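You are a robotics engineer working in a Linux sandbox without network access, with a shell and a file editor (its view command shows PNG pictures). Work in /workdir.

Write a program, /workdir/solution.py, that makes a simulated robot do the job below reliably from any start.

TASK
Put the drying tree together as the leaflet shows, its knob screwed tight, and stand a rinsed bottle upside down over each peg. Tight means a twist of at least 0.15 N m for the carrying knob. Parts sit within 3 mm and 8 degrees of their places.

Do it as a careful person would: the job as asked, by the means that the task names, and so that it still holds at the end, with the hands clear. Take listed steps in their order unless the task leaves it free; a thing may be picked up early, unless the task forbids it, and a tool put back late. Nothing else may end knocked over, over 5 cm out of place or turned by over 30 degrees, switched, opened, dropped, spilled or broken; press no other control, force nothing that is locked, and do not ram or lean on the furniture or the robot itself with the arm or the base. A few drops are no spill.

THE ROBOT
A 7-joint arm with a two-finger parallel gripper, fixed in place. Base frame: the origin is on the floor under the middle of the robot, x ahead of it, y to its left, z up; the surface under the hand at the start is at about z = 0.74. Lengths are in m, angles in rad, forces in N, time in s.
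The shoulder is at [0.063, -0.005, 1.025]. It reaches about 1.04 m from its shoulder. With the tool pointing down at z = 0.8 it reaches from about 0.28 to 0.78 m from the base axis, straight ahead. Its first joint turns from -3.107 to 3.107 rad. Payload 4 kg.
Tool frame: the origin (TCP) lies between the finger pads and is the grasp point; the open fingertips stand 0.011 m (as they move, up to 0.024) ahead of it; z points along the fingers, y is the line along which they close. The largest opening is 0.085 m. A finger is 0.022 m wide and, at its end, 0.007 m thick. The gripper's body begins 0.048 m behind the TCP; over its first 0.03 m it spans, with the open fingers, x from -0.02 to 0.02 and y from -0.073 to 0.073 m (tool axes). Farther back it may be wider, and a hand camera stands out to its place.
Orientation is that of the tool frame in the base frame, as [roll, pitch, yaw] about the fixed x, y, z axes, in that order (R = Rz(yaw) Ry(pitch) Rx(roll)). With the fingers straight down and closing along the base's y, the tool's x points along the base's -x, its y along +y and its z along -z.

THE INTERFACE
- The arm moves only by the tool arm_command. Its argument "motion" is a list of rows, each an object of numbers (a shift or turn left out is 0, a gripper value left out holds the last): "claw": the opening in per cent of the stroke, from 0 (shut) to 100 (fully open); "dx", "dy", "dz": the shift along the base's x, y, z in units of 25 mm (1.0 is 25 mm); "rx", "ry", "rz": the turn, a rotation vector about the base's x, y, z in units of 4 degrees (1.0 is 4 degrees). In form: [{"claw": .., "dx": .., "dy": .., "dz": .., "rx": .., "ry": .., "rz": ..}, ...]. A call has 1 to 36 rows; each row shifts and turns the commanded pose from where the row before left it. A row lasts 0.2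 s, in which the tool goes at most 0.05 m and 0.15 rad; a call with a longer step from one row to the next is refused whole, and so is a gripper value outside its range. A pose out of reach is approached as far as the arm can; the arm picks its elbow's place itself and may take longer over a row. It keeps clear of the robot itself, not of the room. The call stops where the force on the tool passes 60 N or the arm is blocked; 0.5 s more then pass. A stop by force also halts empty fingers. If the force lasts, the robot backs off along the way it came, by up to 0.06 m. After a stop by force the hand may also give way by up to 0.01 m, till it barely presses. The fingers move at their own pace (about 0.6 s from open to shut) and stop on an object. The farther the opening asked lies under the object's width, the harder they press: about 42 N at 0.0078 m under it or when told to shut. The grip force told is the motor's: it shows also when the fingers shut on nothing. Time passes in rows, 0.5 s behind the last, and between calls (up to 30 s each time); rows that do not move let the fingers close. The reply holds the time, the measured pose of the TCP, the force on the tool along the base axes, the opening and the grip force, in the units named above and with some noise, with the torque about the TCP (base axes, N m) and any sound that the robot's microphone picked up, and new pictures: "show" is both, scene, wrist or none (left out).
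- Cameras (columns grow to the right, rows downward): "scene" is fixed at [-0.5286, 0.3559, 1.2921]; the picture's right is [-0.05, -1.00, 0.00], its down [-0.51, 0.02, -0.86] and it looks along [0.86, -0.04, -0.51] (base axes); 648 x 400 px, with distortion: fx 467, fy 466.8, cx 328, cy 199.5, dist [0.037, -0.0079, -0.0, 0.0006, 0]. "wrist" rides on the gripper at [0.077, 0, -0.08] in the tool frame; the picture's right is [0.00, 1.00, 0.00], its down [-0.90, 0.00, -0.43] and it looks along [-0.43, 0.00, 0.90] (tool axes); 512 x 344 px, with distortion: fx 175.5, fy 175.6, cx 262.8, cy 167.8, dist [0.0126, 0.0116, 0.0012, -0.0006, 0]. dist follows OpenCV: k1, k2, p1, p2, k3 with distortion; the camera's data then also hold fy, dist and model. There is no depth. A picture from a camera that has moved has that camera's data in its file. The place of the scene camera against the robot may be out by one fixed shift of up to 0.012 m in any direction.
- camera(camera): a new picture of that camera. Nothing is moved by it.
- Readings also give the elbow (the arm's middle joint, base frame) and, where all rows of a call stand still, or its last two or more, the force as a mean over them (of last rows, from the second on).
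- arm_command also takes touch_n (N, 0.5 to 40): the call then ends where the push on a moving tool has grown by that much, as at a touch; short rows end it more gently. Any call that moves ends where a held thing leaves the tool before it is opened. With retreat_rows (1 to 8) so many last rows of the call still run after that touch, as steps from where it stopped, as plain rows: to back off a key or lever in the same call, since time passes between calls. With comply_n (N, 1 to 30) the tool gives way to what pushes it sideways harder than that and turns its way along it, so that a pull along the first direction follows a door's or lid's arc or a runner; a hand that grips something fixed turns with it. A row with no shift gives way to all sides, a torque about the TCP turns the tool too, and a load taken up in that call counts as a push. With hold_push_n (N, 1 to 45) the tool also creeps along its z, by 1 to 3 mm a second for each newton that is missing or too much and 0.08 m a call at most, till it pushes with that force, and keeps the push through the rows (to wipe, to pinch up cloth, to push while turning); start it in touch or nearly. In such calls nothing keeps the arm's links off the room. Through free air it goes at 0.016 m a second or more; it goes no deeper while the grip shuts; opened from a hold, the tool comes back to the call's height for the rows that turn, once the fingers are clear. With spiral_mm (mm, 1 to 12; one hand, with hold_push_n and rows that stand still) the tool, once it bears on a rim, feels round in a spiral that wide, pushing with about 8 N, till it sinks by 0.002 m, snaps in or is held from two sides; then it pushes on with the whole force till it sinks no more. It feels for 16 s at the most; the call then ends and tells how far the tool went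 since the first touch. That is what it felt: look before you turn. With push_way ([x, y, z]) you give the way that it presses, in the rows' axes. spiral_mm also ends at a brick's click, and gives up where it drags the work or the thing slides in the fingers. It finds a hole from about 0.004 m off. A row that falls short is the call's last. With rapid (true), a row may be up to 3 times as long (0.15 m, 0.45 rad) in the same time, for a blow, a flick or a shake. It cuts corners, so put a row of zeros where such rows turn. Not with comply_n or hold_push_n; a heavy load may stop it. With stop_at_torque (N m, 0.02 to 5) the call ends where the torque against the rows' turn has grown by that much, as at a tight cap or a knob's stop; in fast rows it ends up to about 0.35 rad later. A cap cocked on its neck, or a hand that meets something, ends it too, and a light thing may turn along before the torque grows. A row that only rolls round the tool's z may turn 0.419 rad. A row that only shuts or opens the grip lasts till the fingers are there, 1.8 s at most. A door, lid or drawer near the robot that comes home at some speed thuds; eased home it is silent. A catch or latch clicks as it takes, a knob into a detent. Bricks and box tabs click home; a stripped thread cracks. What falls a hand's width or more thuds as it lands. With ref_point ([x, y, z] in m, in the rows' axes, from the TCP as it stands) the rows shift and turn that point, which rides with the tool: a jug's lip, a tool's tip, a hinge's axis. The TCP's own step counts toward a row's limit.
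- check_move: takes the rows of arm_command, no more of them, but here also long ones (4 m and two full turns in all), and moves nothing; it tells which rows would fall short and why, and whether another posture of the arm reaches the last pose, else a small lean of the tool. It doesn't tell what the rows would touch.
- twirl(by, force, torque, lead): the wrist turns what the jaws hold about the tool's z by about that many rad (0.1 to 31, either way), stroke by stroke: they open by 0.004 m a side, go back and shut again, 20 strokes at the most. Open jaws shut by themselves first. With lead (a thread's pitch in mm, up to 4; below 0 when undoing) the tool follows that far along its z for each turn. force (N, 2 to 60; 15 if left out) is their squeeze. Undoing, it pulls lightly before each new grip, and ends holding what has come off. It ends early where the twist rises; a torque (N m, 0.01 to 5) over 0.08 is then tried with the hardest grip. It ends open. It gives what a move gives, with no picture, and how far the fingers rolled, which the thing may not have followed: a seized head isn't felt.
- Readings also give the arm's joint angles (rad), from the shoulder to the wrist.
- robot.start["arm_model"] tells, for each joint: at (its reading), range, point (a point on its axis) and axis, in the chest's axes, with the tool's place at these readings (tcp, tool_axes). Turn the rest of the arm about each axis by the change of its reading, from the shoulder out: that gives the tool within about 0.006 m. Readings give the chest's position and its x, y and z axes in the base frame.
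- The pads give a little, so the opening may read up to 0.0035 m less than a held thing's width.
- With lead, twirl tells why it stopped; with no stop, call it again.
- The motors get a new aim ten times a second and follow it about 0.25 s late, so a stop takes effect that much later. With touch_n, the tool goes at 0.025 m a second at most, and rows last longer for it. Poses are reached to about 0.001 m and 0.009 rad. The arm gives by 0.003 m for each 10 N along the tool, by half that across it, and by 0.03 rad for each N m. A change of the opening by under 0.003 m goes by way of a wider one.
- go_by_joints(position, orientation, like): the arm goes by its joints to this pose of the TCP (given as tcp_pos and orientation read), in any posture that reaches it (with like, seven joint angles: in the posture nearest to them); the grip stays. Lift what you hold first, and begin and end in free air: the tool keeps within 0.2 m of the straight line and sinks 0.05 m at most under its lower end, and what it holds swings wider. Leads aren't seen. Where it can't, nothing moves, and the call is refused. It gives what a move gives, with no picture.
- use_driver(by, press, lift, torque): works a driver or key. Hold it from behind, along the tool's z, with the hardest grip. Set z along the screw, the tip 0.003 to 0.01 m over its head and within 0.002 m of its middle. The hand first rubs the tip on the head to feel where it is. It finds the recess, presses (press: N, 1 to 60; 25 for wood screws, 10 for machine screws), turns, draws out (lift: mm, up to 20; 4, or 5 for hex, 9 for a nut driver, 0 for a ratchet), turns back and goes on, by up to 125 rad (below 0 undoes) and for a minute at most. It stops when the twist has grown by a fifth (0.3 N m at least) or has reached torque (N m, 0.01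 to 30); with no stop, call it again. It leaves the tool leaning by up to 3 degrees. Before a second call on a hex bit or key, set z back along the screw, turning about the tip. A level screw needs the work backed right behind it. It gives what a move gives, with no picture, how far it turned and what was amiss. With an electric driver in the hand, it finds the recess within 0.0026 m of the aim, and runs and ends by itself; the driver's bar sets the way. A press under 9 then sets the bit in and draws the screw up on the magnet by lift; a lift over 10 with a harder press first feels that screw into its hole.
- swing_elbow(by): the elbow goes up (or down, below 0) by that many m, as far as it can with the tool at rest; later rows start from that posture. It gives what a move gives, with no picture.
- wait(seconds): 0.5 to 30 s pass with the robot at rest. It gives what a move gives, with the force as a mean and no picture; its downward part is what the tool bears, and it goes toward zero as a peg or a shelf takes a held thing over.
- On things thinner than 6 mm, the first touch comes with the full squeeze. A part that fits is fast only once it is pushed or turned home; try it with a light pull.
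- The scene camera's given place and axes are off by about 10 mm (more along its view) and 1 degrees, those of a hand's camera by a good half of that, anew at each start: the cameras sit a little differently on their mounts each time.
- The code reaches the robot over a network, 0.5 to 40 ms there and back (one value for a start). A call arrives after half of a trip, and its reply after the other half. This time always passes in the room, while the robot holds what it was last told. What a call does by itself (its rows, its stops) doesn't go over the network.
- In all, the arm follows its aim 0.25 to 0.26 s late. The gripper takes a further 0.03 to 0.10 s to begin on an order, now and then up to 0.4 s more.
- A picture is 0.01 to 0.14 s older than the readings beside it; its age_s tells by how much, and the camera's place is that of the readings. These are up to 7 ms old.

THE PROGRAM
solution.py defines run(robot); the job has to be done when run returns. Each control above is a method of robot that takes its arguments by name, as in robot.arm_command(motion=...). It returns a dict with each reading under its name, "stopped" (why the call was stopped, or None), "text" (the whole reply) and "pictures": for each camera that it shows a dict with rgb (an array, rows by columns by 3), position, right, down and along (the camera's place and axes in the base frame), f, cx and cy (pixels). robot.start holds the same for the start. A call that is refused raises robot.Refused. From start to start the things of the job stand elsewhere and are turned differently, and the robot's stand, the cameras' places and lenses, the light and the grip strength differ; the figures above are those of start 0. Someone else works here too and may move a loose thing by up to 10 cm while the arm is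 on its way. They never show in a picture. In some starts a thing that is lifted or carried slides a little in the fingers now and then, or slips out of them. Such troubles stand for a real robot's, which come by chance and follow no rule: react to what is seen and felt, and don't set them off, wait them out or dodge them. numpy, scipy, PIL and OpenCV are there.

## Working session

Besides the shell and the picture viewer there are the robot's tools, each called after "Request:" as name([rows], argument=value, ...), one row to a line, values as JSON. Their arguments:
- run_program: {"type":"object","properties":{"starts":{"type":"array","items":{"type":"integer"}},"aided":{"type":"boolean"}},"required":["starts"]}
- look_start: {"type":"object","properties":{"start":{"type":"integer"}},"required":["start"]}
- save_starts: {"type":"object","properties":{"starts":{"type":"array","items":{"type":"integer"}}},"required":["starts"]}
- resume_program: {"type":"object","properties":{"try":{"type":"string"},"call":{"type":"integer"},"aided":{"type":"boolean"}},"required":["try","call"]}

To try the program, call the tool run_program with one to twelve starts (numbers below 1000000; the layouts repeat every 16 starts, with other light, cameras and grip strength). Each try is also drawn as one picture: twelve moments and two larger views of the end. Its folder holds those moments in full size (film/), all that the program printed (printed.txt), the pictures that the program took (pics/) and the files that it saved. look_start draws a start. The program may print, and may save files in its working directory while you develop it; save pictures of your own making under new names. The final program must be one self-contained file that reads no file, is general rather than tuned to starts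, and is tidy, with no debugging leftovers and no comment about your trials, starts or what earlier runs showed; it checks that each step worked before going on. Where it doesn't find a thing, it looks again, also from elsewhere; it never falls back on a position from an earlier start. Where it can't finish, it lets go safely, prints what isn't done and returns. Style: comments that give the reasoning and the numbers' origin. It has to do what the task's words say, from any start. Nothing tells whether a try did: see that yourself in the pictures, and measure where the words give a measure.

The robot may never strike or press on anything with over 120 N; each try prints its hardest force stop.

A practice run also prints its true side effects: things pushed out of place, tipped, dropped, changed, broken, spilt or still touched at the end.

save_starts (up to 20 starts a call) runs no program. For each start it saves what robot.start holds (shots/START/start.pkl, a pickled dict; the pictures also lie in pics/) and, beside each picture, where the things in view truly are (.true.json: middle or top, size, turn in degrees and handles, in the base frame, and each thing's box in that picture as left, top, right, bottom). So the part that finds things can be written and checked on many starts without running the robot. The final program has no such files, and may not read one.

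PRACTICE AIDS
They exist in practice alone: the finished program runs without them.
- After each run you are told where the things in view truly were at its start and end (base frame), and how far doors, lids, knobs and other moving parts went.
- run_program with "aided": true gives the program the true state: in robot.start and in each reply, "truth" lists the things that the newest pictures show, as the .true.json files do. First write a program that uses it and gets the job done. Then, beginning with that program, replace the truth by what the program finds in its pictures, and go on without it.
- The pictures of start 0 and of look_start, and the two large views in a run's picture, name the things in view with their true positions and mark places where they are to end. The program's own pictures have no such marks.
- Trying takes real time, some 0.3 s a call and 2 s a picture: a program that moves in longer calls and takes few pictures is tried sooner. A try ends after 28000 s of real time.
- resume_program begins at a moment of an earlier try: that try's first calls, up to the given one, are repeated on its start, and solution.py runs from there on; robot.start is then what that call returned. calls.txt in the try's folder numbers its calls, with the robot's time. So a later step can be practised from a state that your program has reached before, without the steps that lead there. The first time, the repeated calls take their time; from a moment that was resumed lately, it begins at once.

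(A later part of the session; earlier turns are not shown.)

```bash
cd /workdir && wc -l src/*.py && cat src/10_base.py src/20_shapes.py
```

```text
   95 src/10_base.py
  191 src/20_shapes.py
  325 src/30_eye.py
   54 src/40_room.py
  114 src/50_arm.py
  173 src/60_plan.py
  264 src/70_scout.py
  351 src/80_job.py
   28 src/x1.py
   60 src/x_dev.py
 1655 total
import itertools
from collections import namedtuple
from contextlib import contextmanager
from functools import lru_cache

import cv2
import numpy as np
from scipy.ndimage import gaussian_filter1d, grey_closing, label, map_coordinates
from scipy.spatial.transform import Rotation

# Lengths are in m and angles in rad. A pose is a 4 x 4 matrix.
DEG = np.pi / 180
UP = np.array([0.0, 0.0, 1.0])
TABLE = 0.74  # height of the bench top, from the task


class Trouble(Exception):
    """A step did not work. The caller tries it anew or gives up."""


# --------------------------------------------------------------------------
# Poses
# --------------------------------------------------------------------------

def pose(shift=(0, 0, 0), turn=(0, 0, 0)):
    """The pose with this origin and this rotation vector."""
    T = np.eye(4)
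    T[:3, :3] = cv2.Rodrigues(np.asarray(turn, float))[0]
    T[:3, 3] = shift
    return T


def yawed(angle):
    return pose(turn=UP * angle)


def shifted(T, by):
    """T (one pose or many) shifted along the base's axes."""
    T = np.array(T)
    T[..., :3, 3] += by
    return T


def apply(T, points):
    return points @ T[:3, :3].T + T[:3, 3]


def inverse(T):
    return np.linalg.inv(T)


def difference(A, B):
    """Shift and rotation vector, in base axes, that lead from A to B."""
    turn = Rotation.from_matrix(B[:3, :3] @ A[:3, :3].T).as_rotvec()
    return np.r_[B[:3, 3] - A[:3, 3], turn]


def nudged(T, step):
    """T shifted and turned about its own origin: undoes difference()."""
    N = shifted(T, step[:3])
    N[:3, :3] = pose(turn=step[3:])[:3, :3] @ T[:3, :3]
    return N


def norm(v):
    return np.linalg.norm(v, axis=-1)


def heading(angle):
    return np.array([np.cos(angle), np.sin(angle), 0.0])


def bearing(v):
    return np.arctan2(v[1], v[0])


def wrapped(angle, period=2 * np.pi):
    return (angle + period / 2) % period - period / 2


def lean(T):
    """Angle between a part's axis and the vertical."""
    return np.arccos(np.clip(T[2, 2], -1, 1))


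def upright(T):
    """T with its axis set vertical, by the least turn."""
    return nudged(T, np.r_[0, 0, 0, np.cross(T[:3, 2], UP) / np.sinc(lean(T) / np.pi)])


def hand_pose(point, side, tilt=0.0):
    """Fingers down, camera toward the bearing side, then the fingers swung
    toward that side by tilt."""
    return pose(point, UP * side) @ pose(turn=(0, -tilt, 0)) @ np.diag([1.0, -1, -1, 1])


# --------------------------------------------------------------------------
# The parts. Their sizes were measured in close-up pictures. A part's origin
# is the middle of its underside as it stands in the finished tree, z is up,
# and x is square to its square bore.
# --------------------------------------------------------------------------

COLLAR_TOP = 0.022  # the large star rests here
POST_TOP = 0.146  # end of the square post
STUD_TOP = 0.162  # end of the threaded stud
POST_HALF, BORE_HALF = 0.0068, 0.0075  # so a bore has 0.7 mm of play each way
DISC_TOP, PEG_TOP = 0.007, 0.062  # a bottle stands on the disc round a peg

# A convex piece: its corners, and a cylinder (ends a and b, radius r) that
# stands for it in collision checks.
Solid = namedtuple("Solid", "points paint a b r")
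# A line on a part that is seen when all of its faces (normals) are.
Crease = namedtuple("Crease", "points paint faces")
# grips: points on vertical, round stretches of that width for the fingers.
# turns: in how many ways it fits round its own axis (0: any).
# rests: the ways it can lie on the bench, as (lean, height of its origin,
# heights of level cuts that show its footprint).
Shape = namedtuple("Shape", "name paint solids creases grips width turns rests")


def circle(radius, z, at=(0, 0)):
    a = np.linspace(0, 2 * np.pi, 64 if radius > 0.05 else 24, endpoint=False)
    return np.c_[at[0] + radius * np.cos(a), at[1] + radius * np.sin(a), a * 0 + z]


def square(half, z):
    return np.array([[half, half, z], [-half, half, z], [-half, -half, z], [half, -half, z]])


def turned(paint, profile, at=(0, 0)):
    """A piece turned about a vertical axis; profile lists (radius, z)."""
    points = np.concatenate([circle(r, z, at) for r, z in profile])
    return Solid(points, paint, (*at, profile[0][1]), (*at, profile[-1][1]),
                 max(r for r, _ in profile))


def loop(points, paint, face=UP):
    return Crease(np.r_[points, points[:1]], paint, [face])


def star_shape(name, reach, hub_height, first_arm):
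    solids = [turned("green", [(0.015, 0), (0.015, hub_height - 0.0005)])]
    grips = []
    for angle in first_arm + np.arange(4) * 90 * DEG:
        x, y, _ = reach * heading(angle)
        bar = np.array(list(itertools.product((0, reach), (-0.006, 0.006), (0.001, 0.0065))))
        solids += [
            Solid(apply(yawed(angle), bar), "green", (0, 0, 0.002), (x, y, 0.002), 0.0065),
            turned("green", [(0.0155, 0.002), (0.0155, DISC_TOP)], (x, y)),
            turned("green", [(0.0075, DISC_TOP), (0.007, 0.031), (0.0055, 0.043)], (x, y)),
            turned("green", [(0.0055, 0.043), (0.0033, 0.0595), (0.002, PEG_TOP)], (x, y)),
        ]
        # A star is held by the foot of a peg. Held by the hub, the palm would
        # meet the post long before the large star is down.
        grips.append((x, y, 0.026))
    bore = [loop(square(BORE_HALF, hub_height), "dark")]
    return Shape(name, "green", solids, bore, grips, 0.015, 4, [(0, 0, [0.004])])


def dish_shape():
    foot, top = square(POST_HALF, COLLAR_TOP), square(POST_HALF, POST_TOP)
    solids = [
        turned("grey", [(0.110, 0), (0.115, 0.018)]),
        turned("steel", [(0.026, 0.007), (0.020, COLLAR_TOP - 0.001)]),
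        Solid(np.r_[foot, top], "dark", (0, 0, COLLAR_TOP), (0, 0, POST_TOP), 0.0096),
        turned("steel", [(0.0037, POST_TOP), (0.0037, STUD_TOP)]),
    ]
    creases = [Crease(top[[k - 1, k]], "steel", [heading(k * 90 * DEG), UP]) for k in range(4)]
    return Shape("drip dish", "grey", solids, creases, [], 0, 4, [(0, 0, [0.014])])


DISH = dish_shape()
# The leaflet's view from above has the small star's pegs between those of the
# large one; the bores are set so that this follows by itself.
LARGE_STAR = star_shape("large peg star", 0.086, 0.030, 45 * DEG)
SMALL_STAR = star_shape("small peg star", 0.044, 0.025, 0.0)
SLEEVE = Shape(
    "spacer sleeve", "white", [turned("white", [(0.014, 0.0005), (0.014, 0.0695)])],
    [loop(square(BORE_HALF, 0.07), "dark"), loop(square(BORE_HALF, 0), "dark", -UP)],
    [(0, 0, 0.060)], 0.028, 4,
    [(0, 0, [0.004, 0.035, 0.066]), (90 * DEG, 0.014, [0.014])])
KNOB = Shape(
    "carrying knob", "red",
    [turned("red", [(0.013, 0), (0.013, 0.064), (0.011, 0.0685)])], [],
    [(0, 0, 0.057)], 0.026, 0,
    [(0, 0, [0.004, 0.035, 0.064]), (90 * DEG, 0.013, [0.013])])
# A bottle's origin is its mouth. Lying in a tray, its axis is 23.5 mm up.
BOTTLE = Shape(
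    "bottle", "blue",
    [turned("blue", [(0.0135, 0), (0.0135, 0.0225)]),
     turned("blue", [(0.0135, 0.0225), (0.020, 0.0385), (0.020, 0.106), (0.0163, 0.110)])], [],
    [(0, 0, 0.088)], 0.040, 0,
    [(90 * DEG, 0.0235, [0.0235]), (0, 0, [0.042, 0.07, 0.10]),
     (180 * DEG, 0.110, [0.008, 0.04, 0.068])])

# The leaflet's steps 2 to 5, each with the height at which the part comes to
# rest: the collar, plus the 30 mm hub, the 70 mm sleeve and the 25 mm hub in
# turn. The knob stands on the start of its thread until it is screwed down.
THREAD = 0.007
STACK = [(LARGE_STAR, COLLAR_TOP), (SLEEVE, 0.052), (SMALL_STAR, 0.122), (KNOB, 0.147 + THREAD)]
KIT = [(LARGE_STAR, 1), (SMALL_STAR, 1), (BOTTLE, 8), (KNOB, 1), (SLEEVE, 1)]


class Thing:
    """One part in the room, and the pose T at which it was last seen."""

    def __init__(self, shape, T):
        self.shape, self.T = shape, T
        self.place = None  # its place in the tree, once it has been put there

    def middle(self):
        first, last = self.shape.solids[0], self.shape.solids[-1]
        return apply(self.T, UP * (first.a[2] + last.b[2]) / 2)


# --------------------------------------------------------------------------
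# The hand, in tool axes: from the task's figures and a side view of it.
# --------------------------------------------------------------------------

STROKE = 0.085


def fingertip(width):
    """How far the tips stand ahead of the TCP. They swing on 57 mm links,
    from 11 mm when open to about 24 mm when shut."""
    return np.sqrt(0.057 ** 2 - (width / 2 - 0.005) ** 2) - 0.033


def hand_links(width):
    """Bars in the y-z plane: (one end, other end, half thickness, half width)."""
    h, tip = width / 2, fingertip(width)
    inner, outer = (h + 0.007, tip - 0.045), (h + 0.023, tip - 0.043)
    knuckle = (0.054 + 0.22 * h, -0.052 - 0.35 * h)
    finger = [
        ((h + 0.0035, tip - 0.0035), (h + 0.0035, tip - 0.036), 0.0035, 0.011),
        ((h + 0.008, tip - 0.016), (h + 0.009, tip - 0.040), 0.004, 0.008),
        (inner, outer, 0.007, 0.0135),
        (outer, knuckle, 0.007, 0.0135),
        (knuckle, (0.034, -0.080), 0.007, 0.007),
        (inner, (0.013, -0.075), 0.007, 0.0195),
    ]
    other = [((-a[0], a[1]), (-b[0], b[1]), t, w) for a, b, t, w in finger]
    body = [((-0.026, -0.071), (0.026, -0.071), 0.015, 0.020),
            ((-0.020, -0.095), (0.020, -0.095), 0.018, 0.037)]
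    return finger + other + body


def hand_boxes(width):
    """The corners of each link."""
    boxes = []
    for a, b, t, w in hand_links(width):
        a, b = np.array(a), np.array(b)
        e = t * (b - a) / norm(b - a)
        n = np.array([-e[1], e[0]])
        boxes.append(np.array([(x, *(end + side * n)) for x in (-w, w)
                               for end in (a - e, b + e) for side in (-1, 1)]))
    return boxes


@lru_cache
def hand_balls(width):
    """Balls (x, y, z, radius) that fill the hand and the wrist."""
    balls = []
    for a, b, t, w in hand_links(width):
        steps = int(np.ceil(norm(np.subtract(b, a)) / (2.2 * t))) + 1
        for y, z in np.linspace(a, b, steps):
            for x in np.linspace(t - w, w - t, int(np.ceil(w / t - 0.3))):
                balls.append((x, y, z, 1.15 * t))
    balls += [(0, 0, z, 0.041) for z in np.arange(-0.12, -0.27, -0.028)]
    balls += [(0, 0, -0.31, 0.062)]  # wrist joint
    balls += [(0.083, 0, -0.09, 0.024), (0.055, 0, -0.10, 0.012)]  # camera on its stalk
    balls += [(0.056, y, -0.135, 0.022) for y in (-0.028, 0, 0.028)]  # housing above it
    balls += [(-0.046, 0, z, 0.017) for z in (-0.078, -0.10)]  # plug at the back
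    return np.array(balls)


def part_balls(shape):
    """Balls that fill a part, in its own axes."""
    balls = []
    for solid in shape.solids:
        a, b = np.array(solid.a), np.array(solid.b)
        inset = min(0.5, 0.8 * solid.r / norm(b - a))
        for s in np.linspace(inset, 1 - inset, int(norm(b - a) / (1.5 * solid.r)) + 1):
            balls.append((*(a + s * (b - a)), solid.r))
    return np.array(balls)
```

```bash
cd /workdir && cat src/30_eye.py src/40_room.py
```

```text
# --------------------------------------------------------------------------
# Seeing. Everything is measured with the hand camera, by laying the outline
# of a part's model over the edges in one or more pictures.
# --------------------------------------------------------------------------

# Weights of red, green and blue in which a paint is brighter than what lies
# round it. Bare steel mirrors the room, and white in shade is darker than the
# dish, so their edges may go either way.
CONTRAST = {"green": (-1, 1, 0), "blue": (-1, 0, 1), "red": (1, -1, 0), "grey": (-0.7, 0, 1),
            "white": (-0.3, 0, 1), "dark": (0, -1, 0), "steel": (0, 1, 0)}
# Edge points lie 2 px apart and are good to about 0.3 px, but neighbours err
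# alike. This figure weighs them against what is known beforehand.
EDGE_NOISE = 1.2
FREE = 1.0  # spread of a coordinate that is not known beforehand

# Points on an outline (base axes), the outward normals there (picture axes)
# and the paint of each.
Outline = namedtuple("Outline", "points normals paints")


def tool_pose(reply):
    T = pose(reply["tcp_pos"])
    T[:3, :3] = Rotation.from_euler("xyz", reply["orientation"]).as_matrix()
    return T


def fill(image, corners, value):
    """Paint the convex hull of these picture points."""
    hull = cv2.convexHull(np.round(np.clip(corners, -4000, 4000) * 8).astype(np.int32))
    cv2.fillConvexPoly(image, hull, value, cv2.LINE_8, 3)


def pick(image, q, outside=0):
    """The pixels of an image at picture points q."""
    col, row = np.round(np.clip(q, -1, 10000)).astype(int).T
    inside = (col >= 0) & (col < image.shape[1]) & (row >= 0) & (row < image.shape[0])
    values = np.full(len(q), outside, image.dtype)
    values[inside] = image[row[inside], col[inside]]
    return values


def white_gains(rgb):
    """Gains that take out the colour cast; walls, floor and paper are grey."""
    pixels = rgb.reshape(-1, 3).astype(float) + 1
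    top, low = pixels.max(1), pixels.min(1)
    grey = pixels[(top < 1.25 * low) & (low > 70) & (top < 245)]
    if len(grey) < 2000:
        return np.ones(3)
    return 1 / np.median(grey / grey.mean(1, keepdims=True), axis=0)


class View:
    """One picture of the hand camera, freed of distortion and colour cast."""

    def __init__(self, reply, eye):
        picture = reply["pictures"]["wrist"]
        self.eye, self.tool, self.width = eye, tool_pose(reply), reply["gripper_width"]
        self.given = pose(picture["position"])
        self.given[:3, :3] = np.array([picture[k] for k in ("right", "down", "along")]).T
        self.f = np.array([picture["f"], picture.get("fy", picture["f"])])
        self.centre = np.array([picture["cx"], picture["cy"]])
        K = np.eye(3)
        K[[0, 1], [0, 1]], K[:2, 2] = self.f, self.centre
        rows, cols = picture["rgb"].shape[:2]
        x, y = cv2.initUndistortRectifyMap(K, np.array(picture.get("dist", np.zeros(5))), None,
                                           K, (cols, rows), cv2.CV_32FC1)
        rgb = (picture["rgb"] * eye.gains).astype(np.float32)
        self.rgb = cv2.remap(rgb, x, y, cv2.INTER_CUBIC, borderMode=cv2.BORDER_REPLICATE)
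        self.framed = (x > 3) & (x < cols - 4) & (y > 3) & (y < rows - 4)
        r, g, b = np.moveaxis(np.maximum(cv2.GaussianBlur(self.rgb, (0, 0), 0.7), 0) + 4, 2, 0)
        # Ratios of the channels, so that light and shade matter little.
        self.masks = {
            "green": (g > 1.25 * r) & (g > 1.08 * b) & (g > 22),
            "blue": (b > 1.3 * r) & (b > 1.08 * g) & (b > 45),
            "red": (r > 1.9 * g) & (r > 1.7 * b) & (r > 35),
            "white": (r < 1.22 * b) & (b < 1.22 * r) & (abs(2 * g - r - b) < 0.25 * g) & (g > 55),
        }
        # The dish is taken together with whatever may stand on it.
        self.masks["grey"] = np.any(list(self.masks.values()), axis=0)
        self.masks["wood"] = ((r > 1.13 * g) & (r < 1.6 * g) & (g > 1.08 * b) & (g < 1.7 * b) &
                              (r > 45))
        self.guessed = {}
        self.place()

    def place(self):
        """Apply the camera's mounting error, and mask what the hand hides."""
        self.camera = self.given @ self.eye.mount
        self.origin = self.camera[:3, 3]
        hand = np.zeros(self.framed.shape, np.uint8)
        for box in hand_boxes(self.width):
            fill(hand, self.project(apply(self.tool, box))[0], 1)
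        # Until the mount is known, the hand may be some 15 px from there.
        margin = 5 if self.eye.calibrated else 31
        self.open = self.framed & (cv2.dilate(hand, np.ones((margin, margin))) == 0)

    def project(self, points):
        """Picture points and depths. Points behind the lens fall far outside."""
        local = (points - self.origin) @ self.camera[:3, :3]
        depth = local[..., 2]
        return local[..., :2] / np.maximum(depth, 1e-3)[..., None] * self.f + self.centre, depth

    def cut(self, paint, xs, ys, height):
        """A paint's mask as seen on a level plane, and where that is in view."""
        grid = np.stack(np.broadcast_arrays(xs[None], ys[:, None], TABLE + height), -1)
        q = np.clip(self.project(grid)[0], -9, 9999).astype(np.float32)
        seen = cv2.remap(self.open.astype(np.uint8), q, None, cv2.INTER_NEAREST) > 0
        return cv2.remap(self.masks[paint].astype(np.float32), q, None, cv2.INTER_LINEAR), seen

    def cover(self, thing, others):
        """Per pixel, how near another thing comes that could hide this one.
        Against the same paint no edge shows, so that counts as hiding too."""
        pieces = []
        for other in others:
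            for solid in other.shape.solids if other is not thing else ():
                q, depth = self.project(apply(other.T, solid.points))
                if solid.paint != "grey" and depth.min() > 0.01:
                    pieces.append((0.0 if solid.paint == thing.shape.paint else depth.min(), q))
        nearest = np.full(self.open.shape, 9.0, np.float32)
        for depth, q in sorted(pieces, key=lambda piece: -piece[0]):
            fill(nearest, q, float(depth))
        return cv2.erode(nearest, np.ones((5, 5)))

    def outline(self, thing, cover, creases=True):
        """The points of a thing's outline that this picture should show."""
        lines, own = [], {}
        for solid in thing.shape.solids:
            points = apply(thing.T, solid.points)
            q, depth = self.project(points)
            if depth.min() > 0.01 and solid.paint in (thing.shape.paint, creases and "dark"):
                fill(own.setdefault(solid.paint, np.zeros(cover.shape, np.uint8)), q, 1)
                hull = cv2.convexHull(q.astype(np.float32), returnPoints=False)[:, 0]
                lines.append((points[np.r_[hull, hull[0]]], solid.paint, True))
        for crease in thing.shape.creases if creases else ():
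            points = apply(thing.T, crease.points)
            sight = self.origin - points.mean(0)
            facing = np.array(crease.faces) @ thing.T[:3, :3].T @ sight / norm(sight)
            if facing.min() > 0.12 and self.project(points)[1].min() > 0.01:
                lines.append((points, crease.paint, False))
        found = [(np.zeros((0, 3)), np.zeros((0, 2)), np.zeros(0, str))]
        for points, paint, is_hull in lines:
            q = self.project(points)[0]
            sides = np.diff(q, axis=0)
            lengths = norm(sides) + 1e-9
            ends = np.r_[0, np.cumsum(lengths)]
            along = np.arange(1, min(ends[-1], 4000), 2.0)
            k = np.searchsorted(ends, along) - 1
            part = (along - ends[k]) / lengths[k]
            samples = points[k] + part[:, None] * (points[k + 1] - points[k])
            normals = sides[k, ::-1] * (1, -1) / lengths[k, None]
            at, depth = self.project(samples)
            normals[np.sum(normals * (at - q[:-1].mean(0)), 1) < -0.1] *= -1
            keep = pick(self.open, at) & (pick(cover, at) > depth)
            if is_hull:
                keep &= pick(own[paint], at + 2 * normals) == 0
            else:  # corners are rounded by the blur
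                keep &= np.minimum(part, 1 - part) * lengths[k] > 1.5
            found.append((samples[keep], normals[keep], np.full(keep.sum(), paint)))
        return Outline(*map(np.concatenate, zip(*found)))

    def edges(self, outline, reach):
        """How far along its normal each point's edge lies (px; NaN: none)."""
        step = 0.25 if reach < 5 else 0.5
        offsets = np.arange(-reach - 2, reach + 2.01, step)
        at = self.project(outline.points)[0]
        probes = at[:, None] + offsets[None, :, None] * outline.normals[:, None]
        fall = np.zeros(probes.shape[:2])
        for paint in set(outline.paints):
            rows = outline.paints == paint
            profile = map_coordinates(self.rgb @ np.float32(CONTRAST[paint]),
                                      [probes[rows, :, 1], probes[rows, :, 0]],
                                      order=1, mode="nearest")
            slope = -gaussian_filter1d(profile, 2.5, axis=1, order=1) / step
            fall[rows] = abs(slope) if paint in ("steel", "white") else slope
        before, here, after = fall[:, :-2], fall[:, 1:-1], fall[:, 2:]
        inner = offsets[1:-1]
        # The steepest fall wins, a near one sooner than a far one. Grain
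        # alone stays under about 3 grey levels per pixel.
        peak = (here >= before) & (here >= after) & (here > 4) & (abs(inner) <= reach)
        best = np.argmax(peak * here * np.exp(-0.5 * (inner / reach) ** 2), axis=1)
        rows = np.arange(len(best))
        a, b, c = before[rows, best], here[rows, best], after[rows, best]
        fine = 0.5 * (a - c) / np.minimum(a - 2 * b + c, -1e-6)
        return np.where(peak[rows, best], inner[best] + step * np.clip(fine, -1, 1), np.nan)

    def slopes(self, outline):
        """Change of each point's place along its normal (px) per m of shift."""
        at, depth = self.project(outline.points)
        n = outline.normals
        local = np.c_[n * self.f, -np.sum(n * (at - self.centre), 1)] / depth[:, None]
        return local @ self.camera[:3, :3].T

    def match(self, thing, others):
        """How many outline points are in view, and the share of them that
        have an edge within 1.3 px with the right paint inside it."""
        line = self.outline(thing, self.cover(thing, others), creases=False)
        if len(line.points) == 0:
            return 0, 0.0
        at, mask = self.project(line.points)[0], self.masks[thing.shape.paint]
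        painted = pick(mask, at - 1.5 * line.normals) | pick(mask, at - 3 * line.normals)
        return len(at), float(np.mean(painted & (abs(self.edges(line, 3)) < 1.3)))

    def guesses(self, shape):
        """Rough poses (score, pose) of such parts, the best first."""
        if shape.name not in self.guessed:
            found = [guess for rest in shape.rests for guess in self.footprints(shape, *rest)]
            self.guessed[shape.name] = sorted(found, key=lambda guess: -guess[0])
        return self.guessed[shape.name]

    def footprints(self, shape, tilt, height, cuts):
        """Where level cuts show the footprint of a part that rests so. Beyond
        55 degrees from straight down the cuts are too smeared."""
        cell = 0.006 if shape is DISH else 0.003
        span = 1.43 * (self.origin[2] - TABLE)
        xs, ys = (np.arange(c - span, c + span, cell) for c in self.origin[:2])
        masks, seen = zip(*(self.cut(shape.paint, xs, ys, z) for z in cuts))
        # What is not in view counts neither for nor much against.
        image = np.float32(np.where(np.all(seen, 0), np.min(masks, 0), 0.35))
        if image.max() < 0.9:
            return []
        lying = 0 < tilt < np.pi
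        period = 360 if lying else 90 if shape.paint == "green" else 1
        poses, best, which = [], np.zeros_like(image), np.zeros(image.shape, int)
        for angle in np.arange(0, period, 10 if lying else 5) * DEG:
            T = yawed(angle) @ pose(UP * height, (0, tilt, 0))
            poses.append(shifted(T, -Thing(shape, T).middle() * (1, 1, 0)))
            score = cv2.filter2D(image, -1, footprint(shape, poses[-1], cell),
                                 borderType=cv2.BORDER_REPLICATE)
            which[score > best] = len(poses) - 1
            best = np.maximum(best, score)
        tops = (best > 0.42) & (best == cv2.dilate(best, np.ones((9, 9))))
        return [(best[row, col], shifted(poses[which[row, col]], (xs[col], ys[row], TABLE)))
                for row, col in np.argwhere(tops)]


def footprint(shape, T, cell):
    """A template of a part's outline from above: positive inside, negative in
    a 9 mm band round it, so that a perfect match scores 1."""
    pieces = [apply(T, solid.points)[:, :2] / cell for solid in shape.solids]
    half = int(abs(np.concatenate(pieces)).max() + 0.012 / cell)
    inside = np.zeros((2 * half + 1, 2 * half + 1), np.uint8)
    for piece in pieces:
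        fill(inside, piece + half, 1)
    distance = cv2.distanceTransform(1 - inside, cv2.DIST_L2, 3) * cell
    band = (distance > 0.003) & (distance <= 0.012)
    return np.float32(inside / inside.sum() - band / band.sum())


class Eye:
    """The hand camera, with what is known of its error."""

    def __init__(self, first_picture):
        self.gains = white_gains(first_picture)
        self.mount = np.eye(4)  # true camera pose in the given one
        self.calibrated = False

    def fit(self, sightings, others, reaches=(6, 4, 2, 2), mount=False, creases=True):
        """Move things until their outlines lie on the pictures' edges.

        sightings lists (thing, views, spread), where spread says how well the
        present pose is known: six figures, shift and turn in base axes, or a
        6 x 6 covariance. With mount, the camera's mounting error is fitted too.
        Edges are sought within fewer and fewer pixels, as reaches lists."""
        views = {view for _, seen_in, _ in sightings for view in seen_in}
        priors = [thing.T for thing, _, _ in sightings]
        covers = {(thing, view): view.cover(thing, others)
                  for thing, seen_in, _ in sightings for view in seen_in}
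        size = 6 * len(sightings) + 6
        for reach in reaches:
            stiffness, pull = np.zeros((size, size)), np.zeros(size)
            rows, misses = [], []
            for i, (thing, seen_in, spread) in enumerate(sightings):
                block = slice(6 * i, 6 * i + 6)
                known = inverse(spread if np.ndim(spread) == 2 else np.diag(np.square(spread)))
                pull[block] = known @ difference(thing.T, priors[i])
                stiffness[block, block] = known
                if thing.shape.turns == 0 or not creases and thing.shape.paint != "green":
                    spin = np.r_[0, 0, 0, thing.T[:3, 2]]  # shows in no outline
                    stiffness[block, block] += 1e7 * np.outer(spin, spin)
                for view in seen_in:
                    line = view.outline(thing, covers[thing, view], creases)
                    miss = view.edges(line, reach)
                    g = view.slopes(line)
                    J = np.zeros((len(g), size))
                    J[:, block] = np.c_[g, np.cross(line.points - thing.T[:3, 3], g)]
                    if mount:
                        axes = view.camera[:3, :3]
                        J[:, -6:] = -np.c_[g @ axes, np.cross(line.points - view.origin, g) @ axes]
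                    rows.append(J[~np.isnan(miss)])
                    misses.append(miss[~np.isnan(miss)])
            # The task puts the mounting error at some 6 mm and 0.6 degrees.
            known = np.diag(np.repeat([0.008, 0.012], 3) ** -2.0)
            stiffness[-6:, -6:] = known
            pull[-6:] = known @ difference(self.mount, np.eye(4))
            J, miss = np.concatenate(rows), np.concatenate(misses)
            step = np.zeros(size)
            for _ in range(5):  # reweighting, so that stray edges count little
                weight = 1 / (1 + ((miss - J @ step) / (reach / 4)) ** 2) / EDGE_NOISE ** 2
                step = np.linalg.solve(stiffness + J.T @ (J * weight[:, None]),
                                       pull + J.T @ (weight * miss))
            for i, (thing, _, _) in enumerate(sightings):
                thing.T = nudged(thing.T, step[6 * i:6 * i + 6])
            if mount:
                self.mount = self.mount @ pose(step[-6:-3], step[-3:])
                for view in views:
                    view.place()

    def fit_turn(self, things, views, others):
        """Find how a round part's square post or bore is turned, along with
        what sits on it: try the whole quarter turn about the first thing's
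        axis, and take the angle at which most lines meet an edge."""
        covers = {(thing, view): view.cover(thing, others) for thing in things for view in views}
        starts = [thing.T for thing in things]

        def turn(angle):
            for thing, T in zip(things, starts):
                thing.T = starts[0] @ yawed(angle) @ inverse(starts[0]) @ T

        def score(angle):
            turn(angle)
            miss = np.concatenate([view.edges(view.outline(thing, cover), 2)
                                   for (thing, view), cover in covers.items()])
            return np.nansum(np.exp(-(miss / 0.8) ** 2)) - 0.5 * len(miss)

        turn(max(np.arange(-45, 45, 3) * DEG, key=score))

# --------------------------------------------------------------------------
# The room
# --------------------------------------------------------------------------

class Room:
    """Walls and standing leaflets, from where the bench top shows. Beyond its
    back edge and its ends there is a wall, or nothing has been seen."""

    def __init__(self, views):
        cell = 0.005
        xs = np.arange(-1.2, 1.2, cell)
        votes, total = 0.0, 1e-9
        for view in views:  # near pictures count far more than distant ones
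            wood, seen = view.cut("wood", xs, xs, 0)
            x, y, z = view.origin
            weight = seen / ((xs[None] - x) ** 2 + (xs[:, None] - y) ** 2 + (z - TABLE) ** 2) ** 2
            votes, total = votes + weight * wood, total + weight
        patches, count = label(votes / total > 0.3)
        sizes = np.bincount(patches.ravel())[1:]
        if count == 0 or sizes.max() * cell ** 2 < 0.05:
            raise Trouble("no bench in view")
        rows, cols = np.nonzero(patches == 1 + sizes.argmax())
        top = np.c_[xs[cols], xs[rows], 0 * rows]
        # The bench is narrowest from front to back.
        angles = bearing(top.mean(0)) + np.arange(-90, 90, 0.5) * DEG
        self.back = heading(min(angles, key=lambda a: np.ptp(top @ heading(a))))
        self.right = np.cross(self.back, UP)
        along, depth = top @ self.right, top @ self.back
        self.front, self.ends = depth.min(), (along.min(), along.max())
        # Planes as (normal, offset), with the free side at normal . p < offset.
        self.planes = [(-UP, -TABLE), (self.back, np.percentile(depth, 99.8)),
                       (self.right, self.ends[1]), (-self.right, 0.1 - self.ends[0])]
        # How far back each 20 mm strip of the top is free. Dips narrower than
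        # the dish come from things that stand near the edge.
        strips = ((along - self.ends[0]) / 0.02).astype(int)
        free = np.full(strips.max() + 1, self.front)
        np.maximum.at(free, strips, depth)
        free = grey_closing(free, 13, mode="reflect")
        free = np.minimum(free, np.minimum(np.r_[free[1:], 9], np.r_[9, free[:-1]]))
        # Cylinders (end, end, radius). The robot's own mast and the head on
        # it come first, as measured in the scene camera's pictures.
        self.rods = [((-0.07, 0.162, TABLE), (-0.07, 0.162, 1.5), 0.035),
                     ((-0.05, 0.05, 1.56), (-0.05, 0.27, 1.56), 0.09)]
        # A leaflet is a tent 0.265 m high whose front leans back by 27 degrees.
        for strip in np.nonzero(free < self.planes[1][1] - 0.08)[0]:
            foot = ((self.ends[0] + 0.02 * strip + 0.01) * self.right +
                    (free[strip] + 0.012) * self.back + TABLE * UP)
            ridge = foot + 0.125 * self.back + 0.27 * UP
            self.rods += [(foot, ridge, 0.011), (ridge, foot + 0.2 * self.back, 0.011)]

    def spot(self, along, depth, height):
        """The point so far to the right, behind the front edge and above the top."""
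        return along * self.right + (self.front + depth) * self.back + (TABLE + height) * UP
```

```bash
cd /workdir && cat src/50_arm.py src/60_plan.py
```

```text
# --------------------------------------------------------------------------
# The arm
# --------------------------------------------------------------------------

class Chain:
    """The arm's kinematics, for many postures at once."""

    def __init__(self, start):
        model = start["arm_model"]
        chest = pose(start["chest position"])
        chest[:3, :3] = np.transpose(start["chest axes"])
        tool = pose(model["tcp"])
        tool[:3, :3] = np.transpose(model["tool_axes"])
        self.tool, self.points = chest @ tool, apply(chest, np.array(model["point"]))
        self.axes = np.array(model["axis"]) @ chest[:3, :3].T
        self.at, (self.low, self.high) = np.array(model["at"]), np.transpose(model["range"])
        self.shoulder, elbow, wrist = self.points[[1, 3, 5]]
        self.upper, self.fore = norm(elbow - self.shoulder), norm(wrist - elbow)
        self.hand = norm(self.tool[:3, 3] - wrist)

    def forward(self, q):
        """Tool poses, and a point on each joint's axis with that axis."""
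        T, points, axes = np.tile(np.eye(4), (len(q), 1, 1)), [], []
        for point, axis, angles in zip(self.points, self.axes, (q - self.at).T):
            points.append(T[:, :3, :3] @ point + T[:, :3, 3])
            axes.append(T[:, :3, :3] @ axis)
            turn = np.tile(np.eye(4), (len(q), 1, 1))
            turn[:, :3, :3] = Rotation.from_rotvec(angles[:, None] * axis).as_matrix()
            turn[:, :3, 3] = point - turn[:, :3, :3] @ point
            T = T @ turn
        return T @ self.tool, np.stack(points, 1), np.stack(axes, 1)

    def solve(self, T, swing=0.0):
        """Postures for tool poses, elbow up, with joint 3 at swing; NaN where
        there is none. Solved for straight links, then corrected for the few
        millimetres by which the real ones are set off."""
        x, y, z = (T[:, :3, 3] - self.hand * T[:, :3, 2] - self.shoulder).T
        bend = (x * x + y * y + z * z - self.upper ** 2 - self.fore ** 2)
        q4 = np.arccos(np.clip(bend / (2 * self.upper * self.fore), -0.95, 0.98))
        out, up = self.fore * np.sin(q4), self.upper + self.fore * np.cos(q4)
        ahead, aside = out * np.cos(swing), -out * np.sin(swing)
        q2 = np.arccos(np.clip(z / np.hypot(ahead, up), -1, 1)) - np.arctan2(ahead, up)
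        q1 = np.arctan2(y, x) - np.arctan2(aside, ahead * np.cos(q2) + up * np.sin(q2))
        forearm = (Rotation.from_euler("ZY", np.c_[q1, q2]) *
                   Rotation.from_euler("ZY", np.c_[q4 * 0 - swing, q4]))
        W = forearm.inv().as_matrix() @ T[:, :3, :3] * (-1, -1, 1)
        q = np.c_[q1, q2, q4 * 0 + swing, q4, -np.arctan2(W[:, 1, 2], W[:, 0, 2]),
                  np.arccos(np.clip(W[:, 2, 2], -1, 1)), -np.arctan2(W[:, 2, 1], -W[:, 2, 0])]
        for _ in range(3):
            tool, points, axes = self.forward(q)
            turn = Rotation.from_matrix(T[:, :3, :3] @ tool[:, :3, :3].transpose(0, 2, 1))
            miss = np.c_[T[:, :3, 3] - tool[:, :3, 3], turn.as_rotvec()]
            J = np.concatenate([np.cross(axes, tool[:, None, :3, 3] - points), axes], 2)
            J[:, 2] = 0
            q = q + np.linalg.solve(J @ J.transpose(0, 2, 1) + 1e-4 * np.eye(7),
                                    J @ miss[..., None])[..., 0]
        q[norm(miss) > 0.003] = np.nan
        return q

    def strain(self, q):
        """A cost for postures near a joint's end, or with the elbow or wrist
        nearly straight. Infinite where too little is left for straight moves,
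        in which the arm picks its own way."""
        spare = np.c_[np.minimum(q - self.low, self.high - q), q[:, 3] - 0.3, q[:, 5] - 0.2]
        cost = np.sum(np.clip(1 - spare / 0.45, 0, 1) ** 2, 1) + 0.5 * q[:, 2] ** 2
        return np.where(spare.min(1) > 0.1, cost, np.inf)


class Arm:
    """The robot's calls, in metres, with the last readings."""

    def __init__(self, robot):
        self.robot = robot
        self.note(robot.start)

    def note(self, reply):
        self.reply, self.T = reply, tool_pose(reply)
        self.q, self.width = np.array(reply["joint angles"]), reply["gripper_width"]
        return reply

    def call(self, name, **arguments):
        try:
            return self.note(getattr(self.robot, name)(**arguments))
        except self.robot.Refused as refusal:
            raise Trouble(f"{name} was refused: {refusal}") from None

    def rows(self, T, step):
        """Equal rows from the measured pose to T."""
        move = difference(self.T, T)
        count = int(min(36, max(norm(move[:3]) / step, norm(move[3:]) / 0.1) + 1))
        units = move / count / np.repeat([0.025, 4 * DEG], 3)
        return [dict(zip(("dx", "dy", "dz", "rx", "ry", "rz"), map(float, units)))] * count

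    def line(self, T, step=0.02, **options):
        """Go straight to T. Tells whether the move ran to its end."""
        return not self.call("arm_command", motion=self.rows(T, step), **options)["stopped"]

    def can_reach(self, T):
        return not self.robot.check_move(motion=self.rows(T, 0.04)).get("would fall short")

    def by_joints(self, T, q):
        angles = Rotation.from_matrix(T[:3, :3]).as_euler("xyz")
        reply = self.call("go_by_joints", position=T[:3, 3].tolist(),
                          orientation=angles.tolist(), like=q.tolist())
        if reply["stopped"]:
            raise Trouble(f"stopped on the way: {reply['stopped']}")

    def claw(self, width):
        self.call("arm_command", motion=[{"claw": float(100 * np.clip(width / STROKE, 0, 1))}])

    def picture(self):
        """A picture after a row at rest, since it is older than its readings."""
        return self.call("arm_command", motion=[{"dx": 0.0}], show="wrist")

# --------------------------------------------------------------------------
# Planning: which grip, from which side, and by which way
# --------------------------------------------------------------------------

FINGER_GAP = 0.006  # on each side of a part; bottles lie 20 mm apart
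HOVER = 0.08  # over a grip on the bench, so the fingers clear any loose part
HEADROOM = 0.035  # over a post or peg, for a part that has slid in the fingers
SWINGS = (0.0, 0.6, -0.6)  # of joint 3: the elbow on top, or to one side
# Joint changes that take the hand out of a tight place: up (shoulder back),
# in (elbow folded) or sideways.
RISE, FOLD, SWEEP = np.array([[0, -1, 0, 0, 0, 1, 0], [0, -1, 0, 1, 0, 0, 0], [1, 0, 0, 0, 0, 0, 0]])
ESCAPES = [0 * RISE, 0.1 * RISE, 0.2 * RISE, 0.35 * RISE, 0.15 * RISE + 0.25 * FOLD,
           0.15 * RISE + 0.25 * SWEEP, 0.15 * RISE - 0.25 * SWEEP]


def opening(shape):
    return shape.width + 2 * FINGER_GAP


def grips(thing):
    """Tool poses in a part's axes by which it could be taken, and their costs."""
    shape, lying = thing.shape, lean(thing.T) > 45 * DEG
    if lying:
        # The fingers come from above, slanted toward the end that goes down,
        # so that the hand need not lie level to stand the part up.
        down = bearing(-thing.T[2, :3])
        ways = [(down + roll * DEG, slant * DEG, abs(roll) / 40 + (slant - 55) / 60)
                for roll in (0, -15, 15) for slant in (55, 62, 70, 80, 90)]
    else:
        # A knob that is held askew has to be taken anew before it is turned.
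        ways = [(side * DEG, slant * DEG, slant / 40 + 0.5 * (slant > 0 and shape is KNOB))
                for side in range(0, 360, 15) for slant in (0, 10, 20, 30)]
    poses, costs = [], []
    for point, (side, slant, cost), camera in itertools.product(shape.grips, ways, (0, np.pi)):
        # On a lying part the corner of a tip (22 mm wide) goes 8 mm under the
        # axis, which keeps it over a tray's 14 mm rim.
        past = (0.008 - 0.011 * np.cos(slant)) / np.sin(slant) if lying else 0.012
        T = hand_pose(point, side, slant) @ pose(UP * (past - fingertip(shape.width)), UP * camera)
        if np.dot(T[:2, 0], point[:2]) <= 0:  # a star's hub is on the camera's side
            poses.append(T)
            # From behind a bottle the camera sees little of how it sits.
            costs.append(cost + 1.5 * (lying and T[2, 0] > 0))
    return np.array(poses), np.array(costs)


class World:
    """What is known to stand where, and what the arm can do among it."""

    def __init__(self, chain):
        self.chain, self.room, self.things = chain, None, []
        self.held, self.hold = None, None  # a thing, and its pose in tool axes
        self.doubt = 0.0  # shuffles the costs, so that a plan that failed is not repeated
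        self.dice = np.random.default_rng(0)

    def all(self, shape, mounted=None):
        return [thing for thing in self.things
                if thing.shape is shape and mounted in (None, thing.place is not None)]

    def gaps(self, q, width, loaded=False):
        """The least distance of the arm from the room and the things, per
        posture. The fingertips' place is known best: theirs counts threefold."""
        tool, joints, _ = self.chain.forward(q)
        balls = hand_balls(round(width, 3))
        weights = np.where(balls[:, 2] > -0.035, 1.0 if loaded else 3.0, 1.0)
        if loaded and self.held:
            load = part_balls(self.held.shape)
            balls = np.r_[balls, np.c_[apply(self.hold, load[:, :3]), load[:, 3]]]
        centres = balls[:, :3] @ tool[:, :3, :3].transpose(0, 2, 1) + tool[:, None, :3, 3]
        links = [joints[:, k] + s * (joints[:, k + 2] - joints[:, k])
                 for k in (1, 3) for s in np.arange(0.1, 1.01, 0.15)]
        centres = np.concatenate([centres, np.stack(links, 1)], 1)
        radii = np.r_[balls[:, 3], [0.052] * len(links)]  # the links are 0.09 m thick
        weights = np.r_[weights, np.ones(len(radii) - len(weights))]

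        rods = self.room.rods + [(*apply(thing.T, np.array([solid.a, solid.b])), solid.r)
                                 for thing in self.things if thing is not self.held
                                 for solid in thing.shape.solids]
        a, b, r = (np.array(column, np.float32) for column in zip(*rods))
        half, middle = norm(b - a) / 2, (a + b) / 2
        axis, points = (b - a) / (2 * half[:, None]), centres.reshape(-1, 3).astype(np.float32)
        along = points @ axis.T - np.sum(middle * axis, 1)
        squared = np.sum(points ** 2, 1)[:, None] - 2 * points @ middle.T + np.sum(middle ** 2, 1)
        across = np.sqrt(np.maximum(squared - along ** 2, 0))
        away = np.sqrt((np.maximum(across - r, 0) ** 2 +
                        np.maximum(abs(along) - half, 0) ** 2).min(1))
        for normal, offset in self.room.planes:
            away = np.minimum(away, offset - points @ normal)
        return ((away.reshape(len(q), -1) - radii) * weights).min(1)

    def columns(self, poses, rise, swing):
        """For tool poses: postures up the vertical line over each, and a cost."""
        steps = np.linspace(0, rise, 2 + int(rise / 0.03))
        q = np.stack([self.chain.solve(shifted(poses, UP * z), swing) for z in steps], 1)
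        cost = self.chain.strain(q.reshape(-1, 7)).reshape(q.shape[:2]).max(1)
        smooth = abs(np.diff(q, axis=1)).max((1, 2)) < 0.5
        return q, np.where(smooth, cost, np.inf) + self.doubt * self.dice.random(len(q))

    def crowding(self, q, width):
        """A cost for coming within 25 mm of anything on the way up through
        these postures; infinite within 7 mm. A load counts at the top."""
        gap = self.gaps(q, width).min()
        if self.held:
            gap = min(gap, self.gaps(q[-1:], width, True)[0])
        return np.inf if gap < 0.007 else 2 * max(0.0, 1 - gap / 0.025)

    def choose(self, poses, rise, width, q_now, costs=0.0):
        """The best of these tool poses to come down on from rise above it:
        its number, and the posture at the top."""
        for swing in SWINGS:
            q, cost = self.columns(poses, rise, swing)
            cost += costs + 0.1 * np.nan_to_num(abs(q[:, -1] - q_now).max(1))
            best = (np.inf,)
            for i in np.argsort(cost):
                if cost[i] >= best[0]:
                    break
                best = min(best, (cost[i] + self.crowding(q[i], width), i))
            if len(best) > 1:
                return best[1], q[best[1], -1]
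        raise Trouble("no free pose within reach")

    def plan(self, thing, seats, rise):
        """A grip on a thing with which it can also be brought to one of the
        seats: the tool's pose in the part's axes, and the posture over it."""
        width = opening(thing.shape)
        poses, costs = grips(thing)
        for swing in SWINGS:
            q_take, take = self.columns(thing.T @ poses, HOVER, swing)
            usable = np.nonzero(take < np.inf)[0]
            if len(usable) == 0:
                continue
            q_put, put = self.columns((seats[None] @ poses[usable, None]).reshape(-1, 4, 4), rise, 0)
            grip = np.repeat(usable, len(seats))
            cost = (take + costs)[grip] + put
            cost += 0.1 * np.nan_to_num(abs(q_put[:, -1] - q_take[grip, -1]).max(1))
            crowded, best = {}, (np.inf,)
            for i in np.argsort(cost):
                if cost[i] >= best[0]:
                    break
                if grip[i] not in crowded:
                    crowded[grip[i]] = self.crowding(q_take[grip[i]], width)
                so_far = cost[i] + crowded[grip[i]]
                if so_far < best[0]:
                    best = min(best, (so_far + self.crowding(q_put[i], width), grip[i]))
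            if len(best) > 1:
                return poses[best[1]], q_take[best[1], -1]
        raise Trouble(f"no way to grip the {thing.shape.name}")

    def route(self, start, goal, width):
        """Postures to pass through, straight in the joints from each to the
        next: the shortest way that keeps 40 mm clear, as far as any does."""
        least = min(0.01, self.gaps(np.array([start, goal]), width, True).min() - 0.002)
        ways = [np.array([start, start + out, goal + back, goal])
                for out, back in itertools.product(ESCAPES, ESCAPES)]
        for way in ways:
            way[1:3] = np.clip(way[1:3], self.chain.low + 0.1, self.chain.high - 0.1)
        lengths = [abs(np.diff(way, axis=0)).max(1).sum() for way in ways]
        lengths += self.doubt * self.dice.random(len(ways))
        best = (np.inf,)
        for i in np.argsort(lengths):
            if lengths[i] >= best[0]:
                break
            # Steps of some 20 mm at the hand: about 0.7 m per rad of the first
            # four joints, 0.3 m of the next two and 0.12 m of the last.
            lever = np.array([0.7, 0.7, 0.4, 0.5, 0.3, 0.3, 0.12])
            q = np.concatenate([np.linspace(a, b, 2 + int(norm((b - a) * lever) / 0.02))
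                                for a, b in itertools.pairwise(ways[i])])
            gaps = self.gaps(q, width, True)
            if gaps.min() > least:
                best = min(best, (lengths[i] + np.sum(np.maximum(1 - gaps / 0.04, 0) ** 2), i))
        if len(best) == 1:
            raise Trouble("no free way for the arm")
        return ways[best[1]]
```

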